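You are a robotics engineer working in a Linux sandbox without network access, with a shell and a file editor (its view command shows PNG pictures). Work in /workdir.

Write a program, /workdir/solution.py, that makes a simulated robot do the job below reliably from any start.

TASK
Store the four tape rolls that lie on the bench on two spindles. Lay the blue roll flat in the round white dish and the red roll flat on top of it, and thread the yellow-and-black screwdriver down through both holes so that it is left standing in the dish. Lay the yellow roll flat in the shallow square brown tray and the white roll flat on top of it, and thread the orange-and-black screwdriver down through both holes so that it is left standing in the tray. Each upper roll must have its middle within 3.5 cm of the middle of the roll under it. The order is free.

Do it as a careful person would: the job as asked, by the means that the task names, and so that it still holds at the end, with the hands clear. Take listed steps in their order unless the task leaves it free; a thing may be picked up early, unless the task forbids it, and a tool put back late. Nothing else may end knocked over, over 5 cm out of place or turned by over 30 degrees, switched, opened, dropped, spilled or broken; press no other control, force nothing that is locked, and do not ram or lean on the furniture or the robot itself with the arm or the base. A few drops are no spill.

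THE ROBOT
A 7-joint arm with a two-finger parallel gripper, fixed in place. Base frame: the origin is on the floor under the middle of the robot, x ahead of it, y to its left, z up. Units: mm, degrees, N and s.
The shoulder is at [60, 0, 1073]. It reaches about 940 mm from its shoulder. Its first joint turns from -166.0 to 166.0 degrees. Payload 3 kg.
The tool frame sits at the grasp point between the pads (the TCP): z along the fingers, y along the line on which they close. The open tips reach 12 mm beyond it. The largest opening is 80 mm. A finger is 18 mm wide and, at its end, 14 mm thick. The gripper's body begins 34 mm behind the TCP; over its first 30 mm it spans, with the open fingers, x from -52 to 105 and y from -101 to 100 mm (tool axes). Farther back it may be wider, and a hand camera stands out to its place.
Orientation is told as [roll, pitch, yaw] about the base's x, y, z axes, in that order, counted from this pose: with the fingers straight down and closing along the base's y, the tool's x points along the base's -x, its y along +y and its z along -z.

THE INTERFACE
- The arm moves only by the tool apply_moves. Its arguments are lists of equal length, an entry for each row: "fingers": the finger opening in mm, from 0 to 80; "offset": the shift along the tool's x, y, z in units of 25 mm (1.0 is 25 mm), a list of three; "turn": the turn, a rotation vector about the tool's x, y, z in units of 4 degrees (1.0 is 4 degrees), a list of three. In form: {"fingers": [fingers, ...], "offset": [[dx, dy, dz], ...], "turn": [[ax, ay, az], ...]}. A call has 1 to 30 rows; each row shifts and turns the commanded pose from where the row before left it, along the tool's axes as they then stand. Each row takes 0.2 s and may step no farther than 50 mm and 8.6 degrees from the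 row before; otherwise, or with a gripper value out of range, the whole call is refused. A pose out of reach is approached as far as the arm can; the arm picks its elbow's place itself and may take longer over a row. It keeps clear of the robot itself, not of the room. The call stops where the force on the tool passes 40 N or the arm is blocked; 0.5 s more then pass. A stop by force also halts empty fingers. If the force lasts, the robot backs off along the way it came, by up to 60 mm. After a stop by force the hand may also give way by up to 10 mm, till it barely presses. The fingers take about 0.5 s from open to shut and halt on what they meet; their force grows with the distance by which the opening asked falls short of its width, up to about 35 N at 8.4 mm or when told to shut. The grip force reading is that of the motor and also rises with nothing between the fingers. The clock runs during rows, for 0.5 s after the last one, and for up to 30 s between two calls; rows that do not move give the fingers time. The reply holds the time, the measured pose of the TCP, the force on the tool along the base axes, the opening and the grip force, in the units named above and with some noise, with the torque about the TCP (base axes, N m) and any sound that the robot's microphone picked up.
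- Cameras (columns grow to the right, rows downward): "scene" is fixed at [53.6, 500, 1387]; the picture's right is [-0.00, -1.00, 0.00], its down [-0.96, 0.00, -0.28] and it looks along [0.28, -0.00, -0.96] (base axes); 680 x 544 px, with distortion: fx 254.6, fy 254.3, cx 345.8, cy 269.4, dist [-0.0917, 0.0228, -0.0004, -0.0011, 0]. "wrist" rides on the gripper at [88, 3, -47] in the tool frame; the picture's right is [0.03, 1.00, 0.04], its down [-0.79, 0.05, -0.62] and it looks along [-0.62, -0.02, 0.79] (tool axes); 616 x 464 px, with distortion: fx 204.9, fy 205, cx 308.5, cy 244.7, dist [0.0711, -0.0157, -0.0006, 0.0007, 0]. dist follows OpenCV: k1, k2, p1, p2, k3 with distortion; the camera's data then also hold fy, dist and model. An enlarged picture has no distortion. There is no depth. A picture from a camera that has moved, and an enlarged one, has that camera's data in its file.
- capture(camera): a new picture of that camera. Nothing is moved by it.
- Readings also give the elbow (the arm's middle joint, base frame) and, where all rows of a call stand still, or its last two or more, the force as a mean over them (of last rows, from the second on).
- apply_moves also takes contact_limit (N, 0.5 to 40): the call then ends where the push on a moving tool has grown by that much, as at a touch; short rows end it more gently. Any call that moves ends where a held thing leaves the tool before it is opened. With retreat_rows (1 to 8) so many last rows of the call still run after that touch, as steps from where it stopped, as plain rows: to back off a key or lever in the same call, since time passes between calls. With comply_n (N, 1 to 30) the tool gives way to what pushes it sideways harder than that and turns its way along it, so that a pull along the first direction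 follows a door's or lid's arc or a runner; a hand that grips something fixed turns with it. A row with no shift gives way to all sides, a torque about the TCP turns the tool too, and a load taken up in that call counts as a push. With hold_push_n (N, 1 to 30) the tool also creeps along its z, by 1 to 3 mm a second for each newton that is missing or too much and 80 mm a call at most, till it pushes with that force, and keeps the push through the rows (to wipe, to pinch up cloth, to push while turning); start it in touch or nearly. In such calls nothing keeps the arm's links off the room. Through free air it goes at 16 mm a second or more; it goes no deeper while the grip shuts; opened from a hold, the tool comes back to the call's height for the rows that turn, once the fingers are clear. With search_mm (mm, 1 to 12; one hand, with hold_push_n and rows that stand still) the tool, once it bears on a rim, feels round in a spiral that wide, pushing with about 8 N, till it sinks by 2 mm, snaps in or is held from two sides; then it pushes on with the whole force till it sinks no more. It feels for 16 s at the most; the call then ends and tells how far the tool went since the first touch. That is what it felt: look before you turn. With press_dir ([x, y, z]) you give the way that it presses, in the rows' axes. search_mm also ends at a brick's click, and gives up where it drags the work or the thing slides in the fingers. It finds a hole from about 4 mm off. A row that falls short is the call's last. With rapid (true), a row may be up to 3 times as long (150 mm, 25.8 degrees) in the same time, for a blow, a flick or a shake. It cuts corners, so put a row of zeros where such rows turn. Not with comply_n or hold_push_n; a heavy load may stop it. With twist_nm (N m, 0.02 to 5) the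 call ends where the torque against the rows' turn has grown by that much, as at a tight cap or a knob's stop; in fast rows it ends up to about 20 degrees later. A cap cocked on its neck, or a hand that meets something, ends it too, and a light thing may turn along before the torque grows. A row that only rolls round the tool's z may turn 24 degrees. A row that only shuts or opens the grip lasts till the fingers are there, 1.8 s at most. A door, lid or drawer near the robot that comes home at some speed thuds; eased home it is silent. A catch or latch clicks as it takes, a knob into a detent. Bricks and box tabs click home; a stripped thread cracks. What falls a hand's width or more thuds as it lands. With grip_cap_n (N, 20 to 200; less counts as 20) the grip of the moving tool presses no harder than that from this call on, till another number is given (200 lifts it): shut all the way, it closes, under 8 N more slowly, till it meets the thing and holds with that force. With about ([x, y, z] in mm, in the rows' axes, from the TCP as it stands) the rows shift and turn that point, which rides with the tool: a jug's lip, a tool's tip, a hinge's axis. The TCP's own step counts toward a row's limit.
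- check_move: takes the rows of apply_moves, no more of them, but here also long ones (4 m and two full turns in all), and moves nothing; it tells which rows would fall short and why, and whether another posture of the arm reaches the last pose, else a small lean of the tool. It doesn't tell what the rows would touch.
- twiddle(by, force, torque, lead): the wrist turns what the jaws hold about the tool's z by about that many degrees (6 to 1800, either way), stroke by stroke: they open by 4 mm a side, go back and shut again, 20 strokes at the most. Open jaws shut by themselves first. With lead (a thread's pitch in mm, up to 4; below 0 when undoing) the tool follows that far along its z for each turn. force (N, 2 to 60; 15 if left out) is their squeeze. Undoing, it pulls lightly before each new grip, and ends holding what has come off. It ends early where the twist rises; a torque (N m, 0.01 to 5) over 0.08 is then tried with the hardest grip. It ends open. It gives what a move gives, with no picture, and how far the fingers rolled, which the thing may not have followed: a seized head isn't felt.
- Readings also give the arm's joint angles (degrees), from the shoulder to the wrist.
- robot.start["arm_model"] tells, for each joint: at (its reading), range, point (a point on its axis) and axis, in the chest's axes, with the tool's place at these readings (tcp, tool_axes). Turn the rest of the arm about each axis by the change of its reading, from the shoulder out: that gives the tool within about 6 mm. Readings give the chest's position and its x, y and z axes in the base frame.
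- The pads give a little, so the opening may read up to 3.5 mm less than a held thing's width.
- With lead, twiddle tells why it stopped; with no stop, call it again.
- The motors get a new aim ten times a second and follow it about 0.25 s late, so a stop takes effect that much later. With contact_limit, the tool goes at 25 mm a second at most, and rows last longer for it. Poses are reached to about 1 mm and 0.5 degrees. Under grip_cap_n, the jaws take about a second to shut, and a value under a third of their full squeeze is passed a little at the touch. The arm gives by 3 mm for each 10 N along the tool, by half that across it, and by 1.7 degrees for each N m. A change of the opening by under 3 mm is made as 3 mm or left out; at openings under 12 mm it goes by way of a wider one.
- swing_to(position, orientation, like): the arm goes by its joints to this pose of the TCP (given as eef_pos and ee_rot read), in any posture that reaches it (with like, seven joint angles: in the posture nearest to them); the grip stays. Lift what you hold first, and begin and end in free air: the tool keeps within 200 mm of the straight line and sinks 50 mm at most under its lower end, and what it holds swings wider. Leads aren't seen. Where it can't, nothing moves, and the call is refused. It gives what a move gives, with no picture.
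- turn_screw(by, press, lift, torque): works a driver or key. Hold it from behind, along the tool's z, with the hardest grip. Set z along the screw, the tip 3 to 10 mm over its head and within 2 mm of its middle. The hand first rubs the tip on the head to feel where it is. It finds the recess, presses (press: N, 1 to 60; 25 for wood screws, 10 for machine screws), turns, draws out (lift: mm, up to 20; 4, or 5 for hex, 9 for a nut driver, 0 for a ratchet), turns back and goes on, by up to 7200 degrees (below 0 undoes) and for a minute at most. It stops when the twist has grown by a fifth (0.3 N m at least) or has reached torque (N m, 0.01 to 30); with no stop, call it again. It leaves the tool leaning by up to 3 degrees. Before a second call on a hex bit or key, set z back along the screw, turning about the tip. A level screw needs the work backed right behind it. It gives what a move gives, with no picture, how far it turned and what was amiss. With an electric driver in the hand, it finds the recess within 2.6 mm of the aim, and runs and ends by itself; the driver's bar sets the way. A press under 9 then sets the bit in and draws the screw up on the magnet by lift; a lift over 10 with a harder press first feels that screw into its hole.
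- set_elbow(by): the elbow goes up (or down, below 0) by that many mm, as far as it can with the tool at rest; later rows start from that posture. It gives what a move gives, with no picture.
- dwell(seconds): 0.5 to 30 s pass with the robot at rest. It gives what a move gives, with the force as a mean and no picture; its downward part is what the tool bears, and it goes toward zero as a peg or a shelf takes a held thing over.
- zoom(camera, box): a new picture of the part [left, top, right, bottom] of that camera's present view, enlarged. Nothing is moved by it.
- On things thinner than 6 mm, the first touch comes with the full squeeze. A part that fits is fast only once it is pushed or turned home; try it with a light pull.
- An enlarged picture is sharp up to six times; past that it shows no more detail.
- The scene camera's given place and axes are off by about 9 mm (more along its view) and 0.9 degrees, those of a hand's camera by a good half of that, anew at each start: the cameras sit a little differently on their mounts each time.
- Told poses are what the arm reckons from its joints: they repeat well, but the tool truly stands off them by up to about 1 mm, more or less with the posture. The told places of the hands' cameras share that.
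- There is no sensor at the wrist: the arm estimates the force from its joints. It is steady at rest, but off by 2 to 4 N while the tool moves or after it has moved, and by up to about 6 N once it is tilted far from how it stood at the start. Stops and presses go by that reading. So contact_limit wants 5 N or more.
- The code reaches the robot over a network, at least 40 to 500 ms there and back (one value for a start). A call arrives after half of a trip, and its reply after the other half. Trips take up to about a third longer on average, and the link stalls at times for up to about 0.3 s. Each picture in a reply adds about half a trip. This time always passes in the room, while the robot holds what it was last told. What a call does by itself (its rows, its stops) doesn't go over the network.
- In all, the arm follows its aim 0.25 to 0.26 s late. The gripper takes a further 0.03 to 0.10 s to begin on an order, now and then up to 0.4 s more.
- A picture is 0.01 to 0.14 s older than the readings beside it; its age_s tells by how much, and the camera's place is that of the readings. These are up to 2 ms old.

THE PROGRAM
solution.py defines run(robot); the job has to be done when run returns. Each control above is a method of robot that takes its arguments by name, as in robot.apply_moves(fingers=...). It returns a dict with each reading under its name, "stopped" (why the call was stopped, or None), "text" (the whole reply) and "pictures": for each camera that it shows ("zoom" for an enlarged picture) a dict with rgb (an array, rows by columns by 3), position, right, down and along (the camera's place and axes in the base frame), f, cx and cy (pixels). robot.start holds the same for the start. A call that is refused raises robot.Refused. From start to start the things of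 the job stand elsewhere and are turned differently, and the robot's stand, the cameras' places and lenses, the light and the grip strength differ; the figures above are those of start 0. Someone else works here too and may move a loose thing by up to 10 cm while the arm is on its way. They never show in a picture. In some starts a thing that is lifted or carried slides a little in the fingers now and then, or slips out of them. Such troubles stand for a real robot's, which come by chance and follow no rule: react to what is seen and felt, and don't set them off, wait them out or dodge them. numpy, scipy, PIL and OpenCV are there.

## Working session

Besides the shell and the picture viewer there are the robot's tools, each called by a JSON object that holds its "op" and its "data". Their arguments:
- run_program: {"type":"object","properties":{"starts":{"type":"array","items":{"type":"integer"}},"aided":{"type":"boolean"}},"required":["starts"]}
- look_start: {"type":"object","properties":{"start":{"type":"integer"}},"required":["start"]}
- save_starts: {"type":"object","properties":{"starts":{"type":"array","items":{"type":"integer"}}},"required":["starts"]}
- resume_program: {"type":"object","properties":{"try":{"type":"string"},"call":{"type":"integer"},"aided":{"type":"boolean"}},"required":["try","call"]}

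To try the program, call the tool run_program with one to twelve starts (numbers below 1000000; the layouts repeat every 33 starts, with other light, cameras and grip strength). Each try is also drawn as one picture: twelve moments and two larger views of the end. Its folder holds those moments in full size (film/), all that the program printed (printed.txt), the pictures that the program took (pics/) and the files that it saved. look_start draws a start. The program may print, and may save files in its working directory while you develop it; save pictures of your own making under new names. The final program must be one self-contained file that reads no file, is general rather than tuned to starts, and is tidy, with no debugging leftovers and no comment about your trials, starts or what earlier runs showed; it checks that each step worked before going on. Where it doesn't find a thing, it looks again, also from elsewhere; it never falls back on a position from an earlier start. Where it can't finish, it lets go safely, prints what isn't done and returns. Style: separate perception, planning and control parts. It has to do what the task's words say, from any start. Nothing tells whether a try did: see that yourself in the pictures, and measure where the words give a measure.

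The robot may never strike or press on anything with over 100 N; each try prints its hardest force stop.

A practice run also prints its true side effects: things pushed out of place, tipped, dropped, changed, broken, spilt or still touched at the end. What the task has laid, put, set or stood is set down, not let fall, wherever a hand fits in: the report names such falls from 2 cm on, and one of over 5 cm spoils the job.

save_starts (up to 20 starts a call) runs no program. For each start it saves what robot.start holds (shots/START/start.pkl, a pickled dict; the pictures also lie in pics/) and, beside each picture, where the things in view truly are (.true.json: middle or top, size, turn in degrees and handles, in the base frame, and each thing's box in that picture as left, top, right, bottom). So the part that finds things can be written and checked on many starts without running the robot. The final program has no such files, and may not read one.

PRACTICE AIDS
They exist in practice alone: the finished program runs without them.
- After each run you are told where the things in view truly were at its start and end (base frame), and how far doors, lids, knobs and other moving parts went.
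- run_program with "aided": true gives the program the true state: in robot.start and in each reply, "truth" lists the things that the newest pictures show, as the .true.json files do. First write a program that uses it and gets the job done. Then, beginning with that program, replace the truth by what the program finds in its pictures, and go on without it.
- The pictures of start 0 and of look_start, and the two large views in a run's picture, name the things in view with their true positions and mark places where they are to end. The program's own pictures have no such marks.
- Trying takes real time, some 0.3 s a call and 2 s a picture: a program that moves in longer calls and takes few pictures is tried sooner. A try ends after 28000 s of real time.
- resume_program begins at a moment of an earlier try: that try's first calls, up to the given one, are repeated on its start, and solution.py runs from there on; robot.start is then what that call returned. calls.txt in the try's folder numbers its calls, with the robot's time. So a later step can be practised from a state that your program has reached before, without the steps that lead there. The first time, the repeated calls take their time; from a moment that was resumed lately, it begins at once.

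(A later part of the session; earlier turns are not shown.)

```bash
cd /workdir && cat src/b4_scene.py src/b3_search.py
```

```text
# ---- calibration ----

def fit_mount(marks, bench):
    """The hand camera's true mount and the bench's height.

    Each mark is the name of a round thing, a view, and where that view puts the middle of its rim.
    """
    landmarks, rays = [], []
    for name, view, point in marks:
        near = [k for k, (other, place) in enumerate(landmarks) if other == name and level_distance(place, point) < 32]
        rays.append((near[0] if near else len(landmarks), SEAT_HEIGHT[name], view.told, unit(view.camera.local(point))))
        if not near:
            landmarks.append((name, point))

    def misses(x):
        mount, places = Frame(x[:3], turn(x[3:6])), x[7:].reshape(-1, 2)
        return np.concatenate([x[:3] / 15, x[3:6] / 1.3, [(x[6] - bench) / 40]]
                              + [np.cross(ray, (told @ mount).local([*places[k], x[6] + height]))
                                 for k, height, told, ray in rays])

    x = np.concatenate([np.zeros(6), [bench], *(place[:2] for _, place in landmarks)])
    for loss in ("soft_l1", "cauchy"):
        x = least_squares(misses, x, loss=loss, f_scale=0.8).x
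    note('calib', len(marks), x[:7].round(2), np.percentile(abs(misses(x)[7:]), [50, 90, 100]).round(2))  #DEV
    return Frame(x[:3], turn(x[3:6])), float(x[6])


# ---- what is known of the bench ----

# The least score at which a thing counts as seen; plain things have more look-alikes.
CREDIBLE = {**dict.fromkeys(THINGS, 0.25), **dict.fromkeys(DRIVERS, 0.3), "white roll": 0.45, DISH: 0.5, TRAY: 0.38}
SURVEY_RADIUS = 400.0       # of what a survey's view covers
CLUTTER_HEIGHT = 45.0       # allowed for anywhere on the bench; what is much taller is mapped


def outline(name, frame, margin=2.0):
    """The corners of a convex body round a roll or a screwdriver's handle."""
    if name in ROLLS:
        rings = [circle(ROLL_RADIUS + margin, height, 24)[0] for height in (-margin, ROLL_HEIGHT + margin)]
    else:
        rings = [circle(radius + margin, share * HANDLE_LENGTH[name], 12)[0][:, ::-1] for share, radius in HANDLE_PROFILE]
    return frame.place(np.vstack(rings))


def ahead_of(view):
    """The middle of what a survey's view covers, at the camera's height."""
    return view.camera.origin + 230 * heading(bearing(view.camera.axes[:, 2]))


def middle_of(name, frame):
    """The point of a thing to look at."""
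    return frame.place([HANDLE_LENGTH[name] * 0.8, 0, 0] if name in DRIVERS else SEAT_HEIGHT[name] * UP)


def displacement(name, before, after):
    """How far the part of the thing that has gone farthest lies from where it was."""
    if name in DRIVERS:
        ends = np.outer([0, HANDLE_LENGTH[name]], heading(0.0))
        return float(np.linalg.norm(before.place(ends) - after.place(ends), axis=1).max())
    return float(np.linalg.norm(middle_of(name, before) - middle_of(name, after)))


def merit(sighting):
    return sighting.score * min(sighting.seen / 0.7, 1.0) ** 2


def refit_held_roll(name, held, tool, view):
    """How a held roll lies in the tool's frame now; as before, unless the view shows otherwise."""
    guesses = (tool @ Frame(sunk * UP, turn([0, tipped, 0])) @ held
               for sunk, tipped in product((0, 6, 12, 19, -6), (0, -7, 7, -14, 14, -22, 22)))
    kept, *slid = (rate(name, fit(name, guess, view, BETWEEN_PADS, tool), view, held=True) for guess in guesses)
    best = max(slid, key=merit)
    if merit(best) < merit(kept) + 0.15:
        best = kept
    note_held(name, tool, held, best)  #DEV
    return tool.inverse() @ best.frame if best.score > 0.3 else held


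def driver_has_slid(name, held, tool, view):
    """Only the butt of a held screwdriver is in view: it tells that it has slid, but not how."""
    sighting = rate(name, fit(name, tool @ held, view, SHIFT, tool), view, held=True)
    butt = tool.place(held.origin)
    sunk = np.cross(unit(butt - view.camera.origin), sighting.frame.origin - butt) @ tool.axes[:, 1]
    note(' butt', name, round(sighting.score, 2), round(sunk, 1))  #DEV
    return sighting.score < 0.12 or abs(sunk) > 3.3


def front_edge(surface):
    """The frame on the edge of the bench nearest to the robot, with x across the bench."""
    normals = heading(np.arange(0.0, 360.0, 2.0))
    distances = np.percentile(surface @ normals.T, 1.0, axis=0)
    best = np.argmax(distances)
    return Frame(distances[best] * normals[best], turn(bearing(normals[best]) * UP))


class Scene:
    """Where the bench, the things of the job and the tall obstacles have been seen."""

    def __init__(self, fixed_camera, bench):
        self.mount = Frame(0 * UP)
        self.bench = bench
        self.front = None
        self.things = {}
        self.last_seen = {}                     # of things that have been picked up or lost from sight
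        self.best_shots = {}                    # of the survey, each with its merit and bench height
        self.berths = {ROLLS: [], DRIVERS: []}  # where such things lay on the bench, so that there is room for one
        self.fixtures = np.array(fixed_camera) + 20.0 * np.array(list(product((-1, 1), repeat=3)))
        self.tall = cKDTree(self.fixtures)

    def view(self, shot):
        return View(shot, self.mount)

    def add_station(self, shots):
        """Takes in the bench's height and the things that these shots show better than any before."""
        views = [self.view(shot) for shot in shots]
        points = stereo_points(views)
        middle = ahead_of(views[0])
        points = points[np.hypot(*(points - middle).T[:2]) < SURVEY_RADIUS]
        if len(points) < 300:
            return
        middle[2] = commonest_height(points)
        note('station', middle.round(), len(points))  #DEV
        for name in THINGS:
            for sighting in search(name, views[0], middle, SURVEY_RADIUS):
                if merit(sighting) > self.best_shots.get(name, [CREDIBLE[name]])[0]:
                    self.things[name], self.best_shots[name] = sighting.frame, (merit(sighting), shots[0], middle[2])
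                    note_seen(name, sighting)  #DEV
        if self.best_shots:
            self.bench = np.median([height for _, _, height in self.best_shots.values()])
        self._map_obstacles(points)

    def calibrate(self, shots):
        marks = []
        for view, name in product(map(self.view, shots), set(ROUND_THINGS) & set(self.things)):
            for rough in sorted(search(name, view, self.things[name].origin, 60.0), key=merit)[-1:]:
                sighting = rate(name, fit(name, rough.frame, view, SHIFT), view)
                middle = middle_of(name, sighting.frame)
                if sighting.seen > 0.9 and sighting.score > 0.45 and unit(view.camera.origin - middle)[2] > 0.55:
                    marks.append((name, view, middle))
        self.mount, self.bench = fit_mount(marks, self.bench)

    def take_stock(self, series):
        """Goes through the survey's shots again with the calibrated camera."""
        self.tall = cKDTree(self.fixtures)
        clouds = [stereo_points([self.view(shot) for shot in shots]) for shots in series]
        for points in clouds:
            self._map_obstacles(points)
        points = np.vstack(clouds)
        self.front = front_edge(thinned(points[np.abs(points[:, 2] - self.bench) < 5] * [1, 1, 0], 12.0, 10))
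        note('front', self.front.origin.round(), round(bearing(self.front.origin)))  #DEV
        for name in self.best_shots:
            self.forget(name)
        for name, (_, shot, _) in self.best_shots.items():
            self.update(name, self.view(shot), radius=60.0)

    def _map_obstacles(self, points):
        tall = obstacle_points(points[points[:, 2] > self.bench + CLUTTER_HEIGHT + 25])
        self.tall = cKDTree(np.vstack([self.tall.data, tall]))

    def forget(self, name, hint=None):
        frame = self.things.pop(name, None)
        self.last_seen[name] = hint or frame or self.last_seen.get(name)

    def take(self, name):
        """Notes that the thing is in the hand now."""
        if self.on_bench(name):
            self.berths[kind_of(name)].append(self.things[name])
        self.forget(name)

    def on_bench(self, name):
        frame = self.things[name]
        return frame.tilt() < 12 and frame.origin[2] < lying(name, self.bench * UP).origin[2] + 12

    def seat(self, name):
        """Where the middle of a roll's underside belongs."""
        return middle_of(BELOW[name], self.things[BELOW[name]])

    def bore(self, name):
        """For a screwdriver: the middle of the floor inside its rolls, and of their upper rim."""
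        spindle = SPINDLE_OF[name]
        floor = np.append(self.things[spindle.lower].origin[:2], self.bench + FLOOR_HEIGHT[spindle.holder])
        return floor, middle_of(spindle.upper, self.things[spindle.upper])

    def in_place(self, name):
        """Whether the thing, and all that belongs under it, is where the job wants it."""
        if name not in self.things or name not in BELOW:
            return name in self.things
        if not self.in_place(BELOW[name]):
            return False
        frame = self.things[name]
        if name in ROLLS:
            offset = frame.origin - self.seat(name)
            return (np.hypot(*offset[:2]) < (12 if BELOW[name] == DISH else 28) and abs(offset[2]) < 8
                    and frame.tilt() < 7)
        floor, rim = self.bore(name)
        tip = frame.place([DRIVER_LENGTH[name], 0, 0])
        return (level_distance(tip, floor) < BORE_RADIUS and abs(tip[2] - floor[2]) < 15
                and np.hypot(*frame.local(rim)[1:]) < BORE_RADIUS + 5 and -frame.axes[2, 0] > np.cos(np.radians(28)))

    def lying_on(self, name):
        """The things that lie or stand on this one, from the top down."""
        if name in DRIVERS or name not in self.things:
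            return []
        middle = middle_of(name, self.things[name])
        others = {other: middle_of(other, frame) for other, frame in self.things.items()}
        return sorted((other for other, place in others.items()
                       if level_distance(place, middle) < 70 and place[2] > middle[2] + 25),
                      key=lambda other: -others[other][2])

    def _level(self, name, place):
        """The height nearest to `place` at which the thing could be lying flat."""
        levels = np.zeros(1)
        if name in ROLLS:
            in_tray = TRAY in self.things and level_distance(place, self.things[TRAY].origin) < 35
            levels = np.add.outer([SEAT_HEIGHT[TRAY] * in_tray, DISH_HEIGHT], [0, ROLL_HEIGHT]).ravel()
        return self.bench + levels[np.argmin(np.abs(self.bench + levels - place[2]))]

    def _settled(self, name, frame, view):
        """The thing fitted from that frame on: lying flat, unless the picture clearly shows otherwise."""
        free = rate(name, fit(name, frame, view, ANY_MOTION if name in BELOW else SLIDE_AND_SPIN), view)
        eye, middle = view.camera.origin, middle_of(name, free.frame)
        flat = lying(name, self._level(name, free.frame.origin) * UP, bearing(free.frame.axes[:, 0]))
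        wanted = middle_of(name, flat)
        flat.origin += eye + (middle - eye) * (wanted[2] - eye[2]) / (middle[2] - eye[2]) - wanted
        flat = rate(name, fit(name, flat, view, SLIDE_AND_SPIN), view)
        return free if free.seen > 0.6 and free.score > 1.25 * flat.score + 0.05 else flat

    def _search(self, name, view, middle, radius):
        levels = range(0, 73, 24) if name in ROLLS else range(0, 121, 30) if name in DRIVERS else [0]
        rough = [sighting for level in levels
                 for sighting in search(name, view, np.append(middle[:2], self.bench + level), radius)]
        sightings = [self._settled(name, sighting.frame, view) for sighting in sorted(rough, key=merit)[-3:]]
        if name in DRIVERS and self.in_place(BELOW[name]) and level_distance(middle, self.bore(name)[1]) < radius:
            sightings.append(search_standing(name, view, *self.bore(name)))
        return max(sightings, key=merit, default=None)

    def update(self, name, view, middle=None, radius=130.0):
        """Looks for the thing where it was, then round `middle`; returns whether it has been seen."""
        before = self.things.get(name)
        view = view.without([outline(other, self.things[other]) for other in self.lying_on(name)])
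        if middle is None:
            middle = middle_of(name, before or self.last_seen[name])
        best = self._search(name, view, middle, radius)
        if best and merit(best) < CREDIBLE[name]:
            best = None
        if before:
            again = rate(name, fit(name, before, view, SLIDE_AND_SPIN), view)
            note(' again', name, round(again.score, 2), round(again.seen, 2), round(displacement(name, before, again.frame), 1), 'best', best and '%.2f %.2f' % (best.score, best.seen))  #DEV
            if (again.seen > 0.2 and again.score > CREDIBLE[name] and displacement(name, before, again.frame) < 5
                    and not (best and merit(best) > 0.8 * again.score)):
                best = again
        if best:
            self._put(name, best.frame, view)
        note_seen(name, best)  #DEV
        return bool(best)

    def _put(self, name, frame, view):
        """A roll that has been moved and still lies as high has taken along what bears it."""
        stacked = name in ROLLS and self.in_place(name)
        before, self.things[name] = self.things.get(name), frame
        if stacked and level_distance(frame.origin, before.origin) > 22 and abs(frame.origin - before.origin)[2] < 5:
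            if BELOW[name] == TRAY:
                self.update(TRAY, view)
            else:
                self._put(BELOW[name], Frame((frame.origin - before.origin) * [1, 1, 0]) @ self.things[BELOW[name]], view)


# ---- searching a picture ----

def edge_layers(rgb, only_lighter):
    """How clear an edge each pixel has, for sixteen directions across it."""
    brightness = cv2.dilate(rgb.max(2), None)[..., None] + 30
    slope_x, slope_y = (cv2.Sobel(rgb, -1, *order) / brightness for order in ((1, 0), (0, 1)))
    slopes = np.array([contrast(slope_x * x + slope_y * y, only_lighter)
                       for x, y, _ in np.float32(heading(np.arange(16) * 22.5))])
    return np.clip(1.5 * (slopes - 2 * np.maximum(np.roll(slopes, 4, 0), np.roll(slopes, -4, 0))), 0, 1)


def likely_places(name, view, middle, radius):
    """Where within `radius` of `middle`, and at its height, the thing may be lying flat."""
    step, margin = 2.5, 48
    look = looks(name, 1000 * UP)
    anchor = (look.edges.min(0) + look.edges.max(0)) / 2 * [1, 1, 0]
    span = (-radius - margin * step, radius + (margin + 0.5) * step)
    face = lying(name, 0 * UP).place(look.edges)[:, 2].mean() * UP
    grid = level_grid(Frame(middle + face), span, span, step)
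    rgb, clear = view.colours(grid)
    edges = edge_layers(rgb, look.dark)
    if name == TRAY:        # its outline is the rim on the far sides and the foot on the near ones
        edges = np.maximum(edges, edge_layers(view.colours(grid - face)[0], look.dark))
    patches = [patch for patch in look.patches if patch[0] != "card"]
    layers = dict(enumerate(edges))
    for paint in dict(patches):
        layers[paint] = paint_match(paint, rgb, cv2.blur(rgb.max(2), (81, 81)))
    layers = {key: cv2.GaussianBlur(np.where(clear, layer, 0.2).astype(np.float32), (0, 0), 0.7)
              for key, layer in layers.items()}
    size = len(grid) - 2 * margin

    def tally(points, keys, yaw):
        total = np.zeros((size, size), np.float32)
        for (x, y, _), key in zip(np.rint((points - anchor) @ turn(yaw * UP).T / step).astype(int) + margin, keys):
            total += layers[key][y:y + size, x:x + size]
        return total / len(points)

    best, best_yaw = np.zeros((2, size, size), np.float32)
    directions = np.array([bearing(across) for across in look.across])
    for yaw in range(0, 360 if name in DRIVERS else 180 if name == TRAY else 1, 6):
        score = tally(look.edges, np.rint((directions + yaw) / 22.5).astype(int) % 16, yaw)
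        for paint, points in patches:
            score *= 0.15 + 0.85 * tally(points, [paint] * len(points), yaw)
        best_yaw[score > best] = yaw
        best = np.maximum(best, score)
    peaks = np.argwhere((best == cv2.dilate(best, np.ones((7, 7)))) & (best > 0.06))
    places = []
    for peak in sorted(map(tuple, peaks), key=lambda peak: -best[peak])[:5]:
        yaw = best_yaw[peak]
        places.append(lying(name, grid[margin:, margin:][peak] - face - turn(yaw * UP) @ anchor, yaw))
    return places


def search(name, view, middle, radius):
    """Sightings of the thing lying flat near `middle`."""
    return [rate(name, fit(name, place, view, SLIDE_AND_SPIN), view)
            for place in likely_places(name, view, middle, radius)]


def leaning(name, tip, rim, toward):
    """The frame of a screwdriver that stands on `tip` and leans on one side of the bore round `rim`."""
    axis = rim + (BORE_RADIUS - SHAFT_RADIUS) * heading(toward) - tip
    if np.linalg.norm(axis) > DRIVER_LENGTH[name] - HANDLE_LENGTH[name]:
        axis -= (COLLAR_RADIUS - SHAFT_RADIUS) / unit(axis)[2] * heading(toward)
    axis = unit(axis)
    axes = turn(bearing(-axis) * UP) @ turn([0, np.degrees(np.arcsin(axis[2])), 0])
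    return Frame(tip + DRIVER_LENGTH[name] * axis, axes)


def search_standing(name, view, floor, rim):
    """The best sighting of a screwdriver that stands in a bore."""
    view = view.without(lowest=rim[2] + 3)

    def sighting(stance):
        tip = np.append(stance[:2], 0) / max(np.hypot(*stance[:2]) / BORE_RADIUS, 1)
        return rate(name, leaning(name, floor + tip, rim, stance[2]), view)

    stances = [np.append(out * heading(toward + aside)[:2], toward) for toward in np.arange(0, 360, 15.0)
               for out, aside in ((0, 0), (14, 0), (-16, 0), (-33, 0), (-22, 55), (-22, -55))]
    stance = max(stances, key=lambda stance: sighting(stance).score)
    for pace in (7.0, 5.0, 3.0, 2.0):
        stance = max(stance + pace * np.array(list(product((-1, 0, 1), repeat=3))),
                     key=lambda stance: sighting(stance).score)
    best = rate(name, fit(name, sighting(stance).frame, view, SLIDE), view)
    # Less evidence will do here: nothing else rises out of a bore, and the rolls hide the shaft.
    return Sighting(best.score ** 0.6, best.frame, min(1.5 * best.seen, 1.0))
```

```bash
cd /workdir && cat src/b1_view.py src/b2_shapes.py
```

```text
# ======================================================================================
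# Perception
# ======================================================================================

# A picture of the hand camera, and the corners of each convex body that the hand held before it.
Shot = namedtuple("Shot", "picture screens")


class View:
    """A shot made ready for measuring; `mount` corrects the told place of its camera."""

    def __init__(self, shot, mount):
        picture = shot.picture
        axes = np.column_stack([picture["right"], picture["down"], picture["along"]])
        self.told = Frame(picture["position"], Rotation.from_matrix(axes).as_matrix())
        self.camera = self.told @ mount
        self.focus = np.array([picture["f"], picture.get("fy", picture["f"])])
        self.centre = np.array([picture["cx"], picture["cy"]]) - 0.5
        self.distortion = np.array(picture.get("dist", np.zeros(5)), float)
        self.rgb = cv2.GaussianBlur(np.asarray(picture["rgb"], np.float32), (0, 0), 0.6)
        self.clear = np.pad(np.ones(np.subtract(self.rgb.shape[:2], 4), np.float32), 2)
        self.lowest = -np.inf
        self._hide(shot.screens)

    def _hide(self, screens):
        for corners in screens:
            pixels = np.clip(self.project(corners), -9999, 9999).astype(np.int32)
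            cv2.fillConvexPoly(self.clear, cv2.convexHull(pixels), 0.0)

    def without(self, screens=(), lowest=-np.inf):
        """The same view, less what further screens hide and what lies under a height."""
        view = copy(self)
        view.clear, view.lowest = self.clear.copy(), lowest
        view._hide(screens)
        return view

    def project(self, points):
        x, y, depth = np.moveaxis(self.camera.local(points), -1, 0)
        x, y = x / np.maximum(depth, 1.0), y / np.maximum(depth, 1.0)
        k1, k2, p1, p2, k3 = self.distortion
        square = np.minimum(x * x + y * y, 4.0)
        factor = 1 + square * (k1 + square * (k2 + square * k3)) + np.clip(2 * (p1 * y + p2 * x), -0.1, 0.1)
        return np.stack([x * factor + p2 * square, y * factor + p1 * square], -1) * self.focus + self.centre

    def colours(self, points):
        """The colours in the direction of points [..., 3], and which of them are in clear view."""
        shape = points.shape[:-1]
        pixels = np.clip(self.project(points), -9, 9999).reshape(len(points), -1, 2).astype(np.float32)
        rgb = cv2.remap(self.rgb, pixels, None, cv2.INTER_LINEAR, borderMode=cv2.BORDER_REPLICATE)
        clear = cv2.remap(self.clear, pixels, None, cv2.INTER_LINEAR) > 0.99
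        return rgb.reshape(*shape, 3), clear.reshape(shape) & (points[..., 2] > self.lowest)


def level_grid(frame, x_range, y_range, step):
    """Points [rows, columns, 3] in the frame's xy plane; x runs along the columns."""
    x, y = np.meshgrid(np.arange(*x_range, step), np.arange(*y_range, step))
    return frame.place(np.dstack([x, y, np.zeros_like(x)]))


# ---- depth from a moving camera ----

def fine_detail(view, grid):
    """The view's detail on a grid, free of exposure and soft shadows; a fourth channel tells what is in view."""
    rgb, clear = view.colours(grid)
    fine, coarse = (cv2.GaussianBlur(np.log(rgb + 18.0), (0, 0), sigma) for sigma in (0.7, 2.0))
    return np.dstack([fine - coarse, cv2.erode(clear.astype(np.float32), np.ones((7, 7)))])


def local_energy(detail):
    return cv2.GaussianBlur(cv2.transform(detail * detail, np.float32([[1, 1, 1, 0]])), (0, 0), 2.0)


def stereo_points(views):
    """Points on edges and texture, from views that differ from the first by a level shift."""
    camera, depth, step = views[0].camera, 400.0, 2.0
    plane = Frame(camera.origin - depth * UP, turn(bearing(camera.axes[:, 2]) * UP))
    grid = level_grid(plane, (-80, 900), (-660, 660), step)
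    reference, *others = (fine_detail(view, grid) for view in views)
    energy = local_energy(reference)
    baselines = [((view.camera.origin - camera.origin) @ plane.axes)[:2] / step for view in views[1:]]
    pace = 0.6 / np.linalg.norm(baselines[0])
    scales = np.arange(0.6, 2.7, pace)                      # the plane's depth over a point's
    costs = np.zeros((len(scales), *energy.shape), np.float32)
    for (cost, scale), (other, baseline) in product(zip(costs, scales), zip(others, baselines)):
        moved = cv2.warpAffine(other, np.column_stack([np.eye(2), (scale - 1) * baseline]), energy.shape[::-1])
        mismatch = local_energy(moved - reference) / (energy + local_energy(moved) + 1e-6)
        cost += np.where(moved[..., 3] > 0.99, mismatch, 0.4) / len(others)
    best = costs[1:-1].argmin(0).astype(np.int16) + 1
    before, least, after = (np.take_along_axis(costs, best[None] + k, 0)[0] for k in (-1, 0, 1))
    costs[np.abs(np.arange(len(costs), dtype=np.int16)[:, None, None] - best) <= 5] = np.inf
    sure = ((reference[..., 3] > 0.99) & (least < np.minimum(before, after)) & (least < 0.3)
            & (costs.min(0) > 1.3 * least + 0.05))
    sure = cv2.filterSpeckles(np.where(sure, best, -9).astype(np.int16), -9, 40, 1)[0] > 0
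    scale = scales[best[sure]] + pace * (before - after)[sure] / (before + after - 2 * least)[sure] / 2
    return camera.origin + (grid[sure] - camera.origin) / scale[:, None]


def commonest_height(points):
    heights = np.sort(points[:, 2])
    ends = np.searchsorted(heights, heights + 12.0)
    first = np.argmax(ends - np.arange(len(heights)))
    return float(np.median(heights[first:ends[first]]))


def thinned(points, cell, least):
    """The middles of the cells that hold at least that many points."""
    cells, counts = np.unique(np.floor(points / cell), axis=0, return_counts=True)
    return (cells[counts >= least] + 0.5) * cell


def obstacle_points(points):
    """The points thinned out, less stray ones, and with the gaps between neighbours bridged."""
    points = thinned(points, 10.0, 6)
    points = points[cKDTree(points).query_ball_point(points, 45.0, return_length=True) >= 7]
    pairs = cKDTree(points).query_pairs(140.0, output_type="ndarray")
    return np.vstack([points, thinned(points[pairs].mean(1), 10.0, 4)])


# ---- what the things look like ----

PAINTS = {  # hue, its tolerance, range of saturation, range of brightness against the surroundings
    "blue": (222, 25, (0.35, 1.0), (0.0, 9.0)),
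    "red": (0, 14, (0.50, 1.0), (0.0, 9.0)),
    "yellow": (51, 15, (0.36, 1.0), (0.5, 9.0)),
    "orange": (19, 11, (0.45, 1.0), (0.5, 9.0)),
    "brown": (29, 11, (0.45, 1.0), (0.0, 9.0)),
    "card": (25, 25, (0.35, 1.0), (0.0, 1.0)),
    "white": (0, 180, (0.0, 0.33), (1.0, 9.0)),
    "black": (0, 180, (0.0, 0.50), (0.0, 0.6)),
}

# Points on a thing's edges, the directions across and along them, the number of the edge that each
# belongs to, its patches (pairs of a paint and some points that have it), and whether it is dark,
# so that the picture grows lighter across each edge.
Looks = namedtuple("Looks", "edges across along numbers patches dark")


def paint_match(paint, rgb, surroundings):
    """From 0 to 1: how well each colour passes for that paint."""
    hsv = cv2.cvtColor(rgb.reshape(1, -1, 3), cv2.COLOR_RGB2HSV).reshape(rgb.shape)
    hue, tolerance, saturations, brightnesses = PAINTS[paint]
    brightness = hsv[..., 2] / (surroundings + 1.0)
    misses = (hinge(np.abs(wrap(hsv[..., 0] - hue)) - tolerance) / 8,
              np.abs(hsv[..., 1] - np.clip(hsv[..., 1], *saturations)) / 0.14,
              np.abs(brightness - np.clip(brightness, *brightnesses)) / 0.25)
    return hinge(1 - sum(misses))


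def circle(radius, height, count=60):
    angles = np.arange(count) * 360.0 / count
    return radius * heading(angles) + height * UP, heading(angles), heading(angles + 90)


def straight(points, across, along):
    return points, np.broadcast_to(across, points.shape), np.broadcast_to(along, points.shape)


def joined(edges):
    return [np.vstack(parts) for parts in zip(*edges)]


def part_of(edge, chosen):
    return [part[chosen] for part in edge]


def roll_looks(paint, eye, held):
    core, rim, foot = circle(CORE_RADIUS, ROLL_HEIGHT), circle(ROLL_RADIUS, ROLL_HEIGHT), circle(ROLL_RADIUS, 0)
    near = rim[1] @ eye > ROLL_RADIUS
    wall = circle(ROLL_RADIUS, ROLL_HEIGHT - 14)[0][rim[1] @ eye > ROLL_RADIUS + eye[2] / 8]
    if held:
        return [part_of(core, core[1] @ eye > 0), part_of(foot, near), part_of(rim, rim[1] @ eye > -15)], []
    face = circle((ROLL_RADIUS + CORE_RADIUS) / 2, ROLL_HEIGHT, 30)[0]
    bore = circle(BORE_RADIUS, ROLL_HEIGHT - 14, 30)[0]
    return ([core, part_of(rim, ~near)],
            [(paint, face if paint == "white" else np.vstack([face, wall])), ("card", bore[np.argsort(bore @ eye)[:10]])])


def dish_looks(paint):
    return ([circle(DISH_RADIUS, DISH_HEIGHT, 90)],
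            [(paint, np.vstack([circle(radius, DISH_HEIGHT, 10)[0] for radius in (14, 30, 47)]))])


def tray_looks(paint, eye):
    edges = []
    for across, along in zip(*circle(1, 0, 4)[1:]):
        foot = (across + np.linspace(-0.93, 0.93, 20)[:, None] * along) * [*TRAY_HALF, 0]
        rim = foot + TRAY_HEIGHT * UP
        if (eye - foot[0]) @ across > 0:
            edges.append(joined([straight(foot, across, along), straight(rim[::3], -across, along)]))
        else:
            edges.append(straight(rim - TRAY_WALL * across, across, along))
    return edges, [(paint, level_grid(Frame(TRAY_HEIGHT * UP), (-66, 67), (-55, 56), 22).reshape(-1, 3))]


def driver_looks(paint, eye, handle, length):
    axis, front = heading(0.0), unit(eye * [0, 1, 1])
    side = np.cross(axis, front)

    def skin(shares, angles):
        shares, angles = (a.reshape(-1, 1) for a in np.meshgrid(shares, np.radians(angles)))
        radii = np.interp(shares, *zip(*HANDLE_PROFILE))
        return shares * handle * axis + radii * (np.cos(angles) * front + np.sin(angles) * side)

    edges = []
    for sign, border, (share, radius) in zip((-1, 1), BLACK_BAND, CAPS):
        ray = unit(share * handle * axis - eye)
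        ahead = sign * unit(axis - ray[0] * ray)
        ball = Frame(share * handle * axis, np.column_stack([ahead, side, ray]))
        points, across, along = part_of(circle(radius, 0, 24), np.arange(-6, 7))
        edges += [(ball.place(points), -across @ ball.axes.T, along @ ball.axes.T),
                  straight(skin(border, np.linspace(-35, 35, 8)), ahead, side)]
    shaft = np.linspace(handle + 12, length - 8, 10)[:, None] * axis
    shaft = shaft[(np.linalg.norm(np.cross(ball.origin - eye, unit(shaft - eye)), axis=1) > radius + 2) | (ray[0] < 0)]
    graze = np.degrees(np.arccos(HANDLE_RADIUS / max(eye @ front, HANDLE_RADIUS)))
    edges += [straight(points, sign * side, axis) for sign in (-1, 1)
              for points in (skin(np.linspace(0.2, 0.72, 12), sign * graze), shaft + 2.5 * sign * side)]
    return [joined(edges)], [(paint, skin(0.09, (-50, -30, 30, 50))),
                             ("black", skin(np.linspace(0.26, 0.66, 6), (-40, 0, 40))),
                             (paint, skin((0.83, 0.9), (-40, -15, 15, 40)))]


def looks(name, eye, held=False):
    """The look of a thing from `eye`, all in the thing's own frame."""
    paint = name.split()[0]
    if name in DRIVERS:
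        edges, patches = driver_looks(paint, eye, HANDLE_LENGTH[name], DRIVER_LENGTH[name])
    elif name in ROLLS:
        edges, patches = roll_looks(paint, eye, held)
    else:
        edges, patches = dish_looks(paint) if name == DISH else tray_looks(paint, eye)
    numbers = np.repeat(np.arange(len(edges)), [len(edge[0]) for edge in edges])
    return Looks(*joined(edges), numbers, patches, name == TRAY)


# ---- fitting a thing to a picture ----

# Ways in which a thing may move: 0 to 2 are shifts along x, y and z, 3 to 5 turns about them.
SLIDE, SLIDE_AND_SPIN, SHIFT, BETWEEN_PADS, ANY_MOTION = (0, 1), (0, 1, 5), (0, 1, 2), (0, 1, 2, 4, 5), range(6)

Sighting = namedtuple("Sighting", "score frame seen")


def contrast(change, only_lighter=False):
    return np.linalg.norm(hinge(change) if only_lighter else change, axis=-1)


def trace_edges(look, frame, view, reach):
    """For each edge point: how far off the picture has its edge, how clear that is, and if it is in view."""
    offsets = np.linspace(-reach, reach, 33)
    lines = look.edges[:, None] + offsets[:, None] * look.across[:, None]
    rgb, clear = view.colours(frame.place([lines + aside * look.along[:, None] for aside in (-2.0, 0.0, 2.0)]))
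    across = contrast(np.gradient(rgb.mean(0), offsets, axis=1), look.dark)
    along = contrast(rgb[2] - rgb[0]) / 4.0
    across, along = (cv2.GaussianBlur(slopes, (7, 1), 1.3) for slopes in (across, along))
    first, last = (view.project(frame.place(lines[:, end])) for end in (0, -1))
    pixel = 2 * reach / (np.linalg.norm(last - first, axis=1) + 1.0)
    sharpness = (across - 2 * along) * (np.clip(pixel, 0.8, 2.0) / (rgb[1].max((1, 2)) + 30))[:, None]
    crest = (across[:, 1:-1] >= across[:, :-2]) & (across[:, 1:-1] > across[:, 2:])
    peaks, offsets = hinge(sharpness[:, 1:-1]) * crest, offsets[1:-1]
    best = (peaks * np.exp(-(offsets / reach) ** 2)).argmax(1)
    seen = clear[1, :, 10:-10].all(1)
    return offsets[best], seen * np.clip((peaks[np.arange(len(best)), best] - 0.015) / 0.06, 0, 1), seen


def fit(name, frame, view, freedom, tool=None):
    """Moves the frame, in the ways that `freedom` allows, until the thing's edges lie on the picture's.

    The ways are along and about the base's axes, or the tool's if that holds the thing.
    """
    eye, lever = view.camera.origin, 50.0
    ways = np.kron(np.eye(2), tool.axes if tool else np.eye(3))[:, freedom]
    for reach in (12.0 if name in DRIVERS else 9.0, 8.0, 6.0, 5.0, 3.5, 3.5)[2 if tool else 0:]:
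        look = looks(name, frame.local(eye), bool(tool))
        offsets, strength, _ = trace_edges(look, frame, view, reach)
        points = frame.place(look.edges)
        found = frame.place(look.edges + offsets[:, None] * look.across)
        normals = unit(np.cross(found - eye, look.along @ frame.axes.T))
        misses = ((found - points) * normals).sum(1)
        pivot = points.mean(0)
        effects = np.hstack([normals, np.cross(points - pivot, normals) / lever]) @ ways
        weights = strength
        for spread in (reach / 2, reach / 4, reach / 6, reach / 6):
            weighted = effects.T * weights
            change = np.linalg.solve(weighted @ effects + 0.02 * np.eye(len(freedom)), weighted @ misses)
            weights = strength / (1 + ((misses - effects @ change) / spread) ** 2)
        motion = ways @ np.clip(change, -12, 12)
        spin = turn(np.degrees(motion[3:] / lever))
        frame = Frame(pivot + motion[:3] + spin @ (frame.origin - pivot), spin @ frame.axes)
    return frame


def rate(name, frame, view, held=False):
    """How well the picture bears out each edge and patch of the thing, and how much of it is in view."""
    look = looks(name, frame.local(view.camera.origin), held)
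    offsets, clearness, seen = trace_edges(look, frame, view, 6.0)
    borne_out = np.bincount(look.numbers, clearness / (1 + (offsets / 2.2) ** 4))
    edge_scores = (borne_out + 0.5) / (np.bincount(look.numbers, seen) + 1.5)
    around = level_grid(Frame(frame.place(look.edges.mean(0))), (-100, 101), (-100, 101), 20)
    surroundings = np.median(view.colours(around)[0].max(2))
    paint_scores = []
    for paint, points in look.patches:
        rgb, clear = view.colours(frame.place(points))
        paint_scores.append((paint_match(paint, rgb, surroundings) @ clear + 0.1) / (clear.sum() + 0.15))
    rate.last = gmean(edge_scores), paint_scores, surroundings  #DEV
    return Sighting(gmean(edge_scores) * np.prod(paint_scores) ** 0.7, frame, seen.mean())
```

```bash
cd /workdir && cat dev/tail.py dev/data.py dev/sm.py dev/exp.sh dev/build.sh dev/lg.py dev/flaps.py; cat /tmp/exp.py; cat src/c_kin.py
```

```text
import pickle,time,traceback,itertools
KEY={'blue roll':'blue','red roll':'red','yellow roll':'yellow','white roll':'white',DISH:'dish',TRAY:'tray',DRIVERS[0]:'sy',DRIVERS[1]:'so'}
def parse(things,prev=None):
    o={};rolls=[]
    for x in things:
        n=x['name']
        if n=='parcel tape roll': rolls.append(x)
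        elif n=='trinket dish' and 'centre' in x:o['dish']=x
        elif n=='brown tray':o['tray']=dict(x,centre=x['top'])
        elif n=='tray':o['tray']=x
        elif n=='flat screwdriver':o['sy']=x
        elif n=='cross screwdriver':o['so']=x
    names=['blue','red','yellow','white']
    if 0<len(rolls)<4 and prev and all(k in prev for k in names):
        names=min(itertools.combinations(names,len(rolls)),key=lambda c:sum(np.linalg.norm(np.subtract(prev[k]['centre'],r['centre']))**.3 for k,r in zip(c,rolls)))
    for k,r in zip(names,rolls):o[k]=r
    return o
def true_frame(n,x,B,tool=None):
    c=np.array(x['centre'],float); A=turn([0,0,x['yaw']])
    if n in DRIVERS:
        if x['tilt']<2 and c[2]<B+18: return lying(n,[*(c-A[:,0]*DRIVER_LENGTH[n]/2)[:2],B],x['yaw'])
        if tool is not None: c=c+3.2*tool.axes[:,2]
        d=unit(c-np.array(x['handles'][0])); A=turn(bearing(d)*UP)@turn([0,-np.degrees(np.arcsin(d[2])),0])
        return Frame(c-A[:,0]*DRIVER_LENGTH[n]/2,A)
    return Frame([c[0],c[1],c[2]-24 if n in ROLLS else B],A)
class Spy:
    def __init__(s,r):
        s.r=r; s.start=r.start; s.Refused=r.Refused; s.t=parse(r.start.get('truth',[])); s.job=None
        s.log=[('start',{},{k:(v if k!='pictures' else {c:{a:b for a,b in p.items() if a!='rgb'} for c,p in v.items()}) for k,v in r.start.items()})]
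        s.B=s.t['dish']['foot_top_z'][0] if 'dish' in s.t else 0
    def __getattr__(s,n):
        def f(**kw):
            rep=getattr(s.r,n)(**kw); s.t.update(parse(rep.get('truth',[]),s.t)); j=s.job
            tag='/'.join(x.name for x in traceback.extract_stack() if x.name[0]=='_' and x.name not in('_run_module_as_main','_run_code','_attempt','_bring','_apply','_follow') or x.name in('find','feel','grip'))
            if n=='capture': kw=dict(kw,state=dict(things={k:(v.origin,v.axes) for k,v in j.scene.things.items()},load=j.arm.load and (j.arm.load.name,j.arm.load.frame.origin,j.arm.load.frame.axes),bench=j.scene.bench,front=j.scene.front and (j.scene.front.origin,j.scene.front.axes),mount=(j.scene.mount.origin,j.scene.mount.axes)),true=dict(s.t))
            s.log.append((n,dict(kw,tag=tag),{k:(v if k!='pictures' else {c:{a:b for a,b in p.items() if a!='rgb'} for c,p in v.items()}) for k,v in rep.items()}))
            if rep.get('stopped'): note('stopped',tag,rep['stopped'][:90])
            return rep
        return f
SPY=None; OUT=None
def note(*a):
    if SPY: print(len(SPY.log)-1,*a,file=OUT,flush=True)
    elif OUT: print(*a,file=OUT)
def true_error(name,frame,tool=None):
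    if not SPY or KEY[name] not in SPY.t: return ''
    x=SPY.t[KEY[name]]; t=true_frame(name,x,SPY.B,tool)
    if name in DRIVERS: return 'err %s tip %s'%((frame.place([37,0,0])-t.place([37,0,0])).round(1),(frame.place([210,0,0])-t.place([210,0,0])).round(1))
    return 'err %s tilt %.1f/%s'%((frame.place(24*UP)-t.place(24*UP)).round(1),frame.tilt(),x.get('tilt'))
def note_seen(name,best):
    note(' seen',name,*(('%.2f %.2f'%(best.score,best.seen),best.frame.origin.round(),true_error(name,best.frame)) if best else ['NONE']))
def note_held(name,tool,held,best):
    f=tool.inverse()@best.frame
    note(' held',name,'%.2f %.2f'%(best.score,best.seen),held.origin.round(1),f.origin.round(1),true_error(name,best.frame,tool),'| was',true_error(name,tool@held,tool))
def note_plan(planner,purpose,costs,paths):
    note(' plan',purpose,'cost %.0f'%costs.min(),'ok %d/%d'%(np.isfinite(costs).sum(),len(costs)),paths[np.argmin(costs)][-1 if purpose!='travel' else 0].round(),'cpu %.0f'%time.process_time())
np.set_printoptions(suppress=True,linewidth=200)
real_run=run; real_init=Job.__init__
def spy_init(self,robot): real_init(self,robot); robot.job=self
def run(robot):
    global SPY,OUT
    SPY=Spy(robot); OUT=open('dev.txt','w'); Job.__init__=spy_init
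    try: real_run(SPY)
    except Exception: note(traceback.format_exc()); print(traceback.format_exc()[-600:])
    finally:
        note('END',{k:(np.round(v['centre']).tolist(),v.get('tilt')) for k,v in SPY.t.items()},'bench err %.1f'%(SPY.job.scene.bench-SPY.B))
        OUT.close(); pickle.dump(SPY.log,open('log.pkl','wb')); np.save('tall.npy',SPY.job.scene.tall.data)
import sys,glob,pickle,types; sys.path.insert(0,'/workdir/dev')
import cv2,numpy as np,S
KEY=S.KEY
def tool(r): return S.Frame(r['eef_pos'],S.Rotation.from_euler('xyz',r['ee_rot'],degrees=True).as_matrix()@S.FINGERS_DOWN)
def load(run):
    """captures of a run: namespace(i,tag,pic,file,reading,true,things,load,bench,mount,tool,B)"""
    L=pickle.load(open(run+'/log.pkl','rb')); t0=S.parse(L[0][2].get('truth',[])); B=t0['dish']['foot_top_z'][0] if t0 else None
    files=[f for f in sorted(glob.glob(run+'/pics/*.png')) if '/000_' not in f]; out=[]
    for i,(n,kw,rep) in enumerate(L):
        if 'eef_pos' in rep: last=rep
        if n=='capture' and len(out)<len(files):
            st=kw['state']
            out.append(types.SimpleNamespace(run=run,i=i,tag=kw['tag'].replace('_run_module_as_main/_run_code/',''),pic=list(rep['pictures'].values())[0],file=files[len(out)],reading=last,true=kw['true'],B=B,
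              things={k:S.Frame(*v) for k,v in st['things'].items()},load=st['load'] and S.Load(st['load'][0],S.Frame(*st['load'][1:])),bench=st['bench'],front=st.get('front') and S.Frame(*st['front']),mount=S.Frame(*st['mount']),tool=tool(last)))
    for e in out: e.final_mount=out[-1].mount; e.final_bench=out[-1].bench
    return out
def shot(e):
    pic=dict(e.pic,rgb=cv2.imread(e.file)[...,::-1].copy())
    a=S.Arm(types.SimpleNamespace(start=e.reading,capture=lambda camera:{'pictures':{'wrist':pic}})); return a.shot()
def view(e): return S.View(shot(e),e.final_mount)
def true(e,n): return S.true_frame(n,e.true[KEY[n]],e.B,e.tool if e.load and e.load.name==n else None)
def at(run,i): return [e for e in load(run) if e.i==i][0]
def tile(n,f,v,txt='',size=290):
    lk=S.looks(n,f.local(v.camera.origin)); o,st,seen=S.trace_edges(lk,f,v,6.); r=S.rate(n,f,v)
    P=v.project(f.place(lk.edges)); Q=P[seen] if seen.sum()>5 else P; Q=np.vstack([Q]+[v.project(f.place(sp)) for _,sp in lk.patches]).clip(0,620); c=(Q.min(0)+Q.max(0))/2; k=size/(np.ptp(Q,axis=0).max()*1.35+8)
    im=cv2.warpAffine(v.rgb*(.6+.4*v.clear[...,None]),np.c_[np.eye(2)*k,size/2-c*k],(size,size),flags=cv2.INTER_CUBIC).clip(0,255)[...,::-1].astype(np.uint8).copy()
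    u=lambda p:tuple(map(int,np.clip(np.rint((p-c)*k+size/2),-999,999)))
    for p,a,s in zip(P,st/(1+(o/2.2)**4),seen): cv2.circle(im,u(p),1 if s else 0,(int(255*(1-a)),int(255*a),int(255*(1-a))),-1)
    for _,sp in lk.patches:
        for p in v.project(f.place(sp)): cv2.circle(im,u(p),0,(255,255,255),-1)
    cv2.putText(im,'%.2f e%.2f p%s s%.2f'%(r.score,S.rate.last[0],np.round(S.rate.last[1],2),r.seen),(2,14),0,.45,(255,255,255)); cv2.putText(im,txt,(2,size-5),0,.45,(255,255,255))
    return im
def tiles(T,cols=6):
    T=list(T)
    while len(T)%cols: T.append(T[0]*0)
    cv2.imwrite('/workdir/view/s.png',np.vstack([np.hstack(T[i:i+cols]) for i in range(0,len(T),cols)]))
def world(run,i):
    """planner as it stood after call i (beliefs from the next capture)"""
    L=pickle.load(open(run+'/log.pkl','rb')); st=L[0][2]; E=load(run); e=([e for e in E if e.i>i] or E[-1:])[0]
    r=[rep for n,kw,rep in L[:i+1] if 'eef_pos' in rep][-1]
    arm=S.Arm(types.SimpleNamespace(start=r)); k=S.Kinematics(st); arm.pose[3]=S.wrap(arm.pose[3],k.azimuth(arm.pose)+45)
    sc=S.Scene(st['pictures']['scene']['position'],e.bench); sc.things=dict(e.things); sc.mount=e.mount; sc.front=e.front; sc.tall=S.cKDTree(np.load(run+'/tall.npy'))
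    sc.berths={k:[true(E[0],n) for n in k if KEY[n] in E[0].true] for k in(S.ROLLS,S.DRIVERS)}
    if e.load and 2<r['width']<36 and r['grasp_force']>5: arm.load=e.load
    S.OUT=sys.stdout
    return S.Planner(k,sc,arm),e
import sys,re,glob,pickle; sys.path.insert(0,'/workdir/dev')
import numpy as np,S
for run in sorted((r for a in sys.argv[1:] for r in glob.glob('/workdir/runs/'+a+'*')),key=lambda r:(r.split('/')[-1][:3],int(r.split('start')[1]))):
    T=open(run+'/dev.txt').read().split('\n'); end=[l for l in T if ' END ' in l][0]; d=eval(end[end.index('{'):end.index('}')+1])
    k=[i for i,l in enumerate(T) if ' calib ' in l]; k=k[0] if k else 0
    errs=[(np.abs(np.array(m.group(1).split(),float)).max(),l) for l in T[k:] if ' seen ' in l and (m:=re.search(r'err \[(.*?)\]',l))]
    costs=[(float(re.search(r'cost (\S+)',l).group(1)),l) for l in T if ' plan ' in l]
    o=run.split('/')[-1]+' calls '+end.split()[0]+' marks '+T[k].split()[2]+' dB'+end.split('err')[-1]
    if d: o+=' off %s tilt %s %s'%([round(S.level_distance(d[a][0],d[b][0])) for a,b in(('blue','dish'),('red','blue'),('yellow','tray'),('white','yellow'))],d['sy'][1],d['so'][1])
    print(o)
    ev=[l[:110] for l in T if re.search('SETBACK|SLIP|Trace|Error| width',l) or (' stopped ' in l and '_thread/feel' not in l)]
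    no=[l.split()[0]+':'+S.KEY[' '.join(l.split()[2:4])] for l in T if 'NONE' in l]
    if no: ev.append('NONE '+' '.join(no[:14]))
    big=['%s:%s=%.0f'%(l.split()[0],S.KEY[' '.join(l.split()[2:4])],e) for e,l in errs if e>5]
    if big: ev.append('ERR '+' '.join(big[:10]))
    big=['%s:%s=%.0f'%(l.split()[0],re.search('plan (.*) cost',l).group(1).replace('the ','').replace('screwdriver','sd'),c) for c,l in costs if c>300]
    if big: ev.append('COST '+', '.join(big[:8]))
    for l in ev[:12]: print('    ',l)
# builds solution.py = library + dev tail + the experiment in /tmp/exp.py (defines experiment(spy, arm, show))
cd /workdir; sh dev/build.sh; cat /tmp/exp.py >> solution.py; cat >> solution.py <<'EOT'
def run(robot):
    spy=Spy(robot); arm=Arm(spy)
    def show(*keys): print(spy.log[-1][2].get('time'),arm.pose.round(),arm.width,*[(*map(int,x['centre']),int(x['yaw']),x.get('tilt')) for k in keys for x in [spy.t[k]]])
    experiment(spy,arm,show)
EOT
cd /workdir; cat src/a_head.py src/b*_*.py src/c_kin.py src/d_plan.py src/e_ctrl.py src/f_job.py dev/tail.py > dev/S.py; cp dev/S.py solution.py
import pickle,sys; sys.path.insert(0,'/workdir/dev')
import S,numpy as np
L=pickle.load(open('/workdir/runs/'+sys.argv[1]+'/log.pkl','rb')); t={}
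for i,(n,kw,r) in enumerate(L):
    new=S.parse(r.get('truth',[]),t); t.update(new)
    if int(sys.argv[2])<=i<=int(sys.argv[3]):
        print(i,n[:5],kw.get('tag','')[-22:],len(kw.get('offset',[])) or '',r.get('time',''),np.round(r.get('eef_pos',[])),np.round(r.get('ee_rot',[])),r.get('width',''),r.get('grasp_force',''),(r.get('stopped') or '')[11:45],*[(*map(int,x['centre']),int(x['yaw']),x.get('tilt')) if k in new else '-' for k in sys.argv[4:] for x in [t[k]]],[l for l in r['text'].split('\n') if 'sound' in l or 'heard' in l] or '')
import pickle,json,glob,numpy as np
def flaps(run=None,s=None):
    d={}
    if s is not None:
        for f in glob.glob(f'/workdir/shots/{s%33}/pics/*.true.json'): d.update({x['name']:x for x in json.load(open(f))['things']})
    if run: d.update({x['name']:x for n,k,r in pickle.load(open(run+'/log.pkl','rb'))[::-1] for x in r.get('truth',[])})
    out=[]
    for k,x in d.items():
        if 'flap' in k:
            p=np.array(x['pivot']);a=np.array(x['axis']);u=np.array(x['handles'][0])-p;u*=83/np.linalg.norm(u);h=130 if('front' in k or 'back' in k) else 83
            out.append(np.array([p-a*h,p+a*h,p+a*h+u,p-a*h+u]))
    return out
def experiment(spy,arm,show):
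    arm.opening=38.0; c=np.array(spy.t['red']['centre'],float); yaw=75
    g=make_pose(c+10*UP+43.5*heading(yaw-90),yaw)
    arm.move(shifted(g,45*UP)); arm.feel(g); arm.grip(0); show('red')
    print(arm._follow([shifted(arm.pose,81*UP)],18)); show('red'); arm.pause(1.5); show('red')
# ======================================================================================
# Planning
# ======================================================================================

class Kinematics:
    """The arm's model, evaluated for many postures at once."""

    def __init__(self, start):
        model = start["arm_model"]
        chest = Frame(start["chest position"], np.array(start["chest axes"]).T)
        self.home = np.array(model["at"])
        self.limits = np.array(model["range"])
        self.points = chest.place(model["point"])
        self.axes = unit(np.array(model["axis"]) @ chest.axes.T)
        self.tool = chest @ Frame(model["tcp"], np.array(model["tool_axes"]).T)
        self.shoulder, elbow, wrist = self.points[[0, 3, 5]]
        bend = np.degrees(np.arccos(unit(elbow - self.shoulder) @ unit(wrist - elbow)))
        self.limits[3, 0] = self.home[3] - bend + 2.0      # the elbow never goes past straight

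    def azimuth(self, point):
        return bearing(np.asarray(point[:3]) - self.shoulder)

    def forward(self, joints):
        """Tool positions, tool axes, joint points and joint axes of postures [n, 7]."""
        rotation = np.tile(np.eye(3), (len(joints), 1, 1))
        shift = np.zeros((len(joints), 3))
        points, axes = [], []
        for point, axis, angle in zip(self.points, self.axes, (joints - self.home).T):
            points.append(rotation @ point + shift)
            axes.append(rotation @ axis)
            rotation = rotation @ turn(angle[:, None] * axis)
            shift = points[-1] - rotation @ point
        return (rotation @ self.tool.origin + shift, rotation @ self.tool.axes,
                np.stack(points, 1), np.stack(axes, 1))

    def follow(self, joints, poses):
        """Postures reached from `joints` by the least motion, and by how much each falls short."""
        lever = 200.0
        wanted = pose_axes(poses)
        for rounds_left in (3, 2, 1, 0):
            position, axes, joint_points, joint_axes = self.forward(joints)
            twist = Rotation.from_matrix(wanted @ axes.transpose(0, 2, 1)).as_rotvec()
            error = np.hstack([poses[:, :3] - position, lever * twist])
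            if not rounds_left:
                break
            jacobian = np.concatenate([np.cross(joint_axes, position[:, None] - joint_points),
                                       lever * joint_axes], 2)
            normal = jacobian.transpose(0, 2, 1) @ jacobian + 60.0 * np.eye(6)
            step = np.degrees(jacobian @ np.linalg.solve(normal, error[..., None]))[..., 0]
            step /= np.maximum(np.abs(step).max(1, keepdims=True) / 15.0, 1.0)
            joints = np.clip(joints + step, *self.limits.T)
        return joints, np.linalg.norm(error, axis=1)

    def room(self, joints):
        """How far each posture is from the nearest end of a joint's range, the straight elbow aside."""
        room = np.abs(joints[..., None] - self.limits)
        room[:, 3, 0] = np.inf
        return room.min((1, 2))

    def wrist_and_forearm(self, joints):
        """Spheres [n, m, 4] round the wrist and forearm, and the reach that is left in the arm."""
        _, _, points, axes = self.forward(joints)
        elbow, wrist, along, side = points[:, 3], points[:, 5], axes[:, 4], axes[:, 5]
        layout = np.array([(0, 0, 58), (0, 45, 58), (0, 85, 56), (70, 80, 54), (140, 55, 58),
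                           (210, 15, 66), (290, 0, 66)], float)
        centres = (wrist[:, None] - layout[:, :1] * along[:, None] + layout[:, 1:2] * side[:, None])
        radii = np.broadcast_to(layout[:, 2:], centres.shape[:2] + (1,))
        spare = (np.linalg.norm(elbow - self.shoulder, axis=1) + np.linalg.norm(wrist - elbow, axis=1)
                 - np.linalg.norm(wrist - self.shoulder, axis=1))
        return np.concatenate([centres, radii], 2), spare
```

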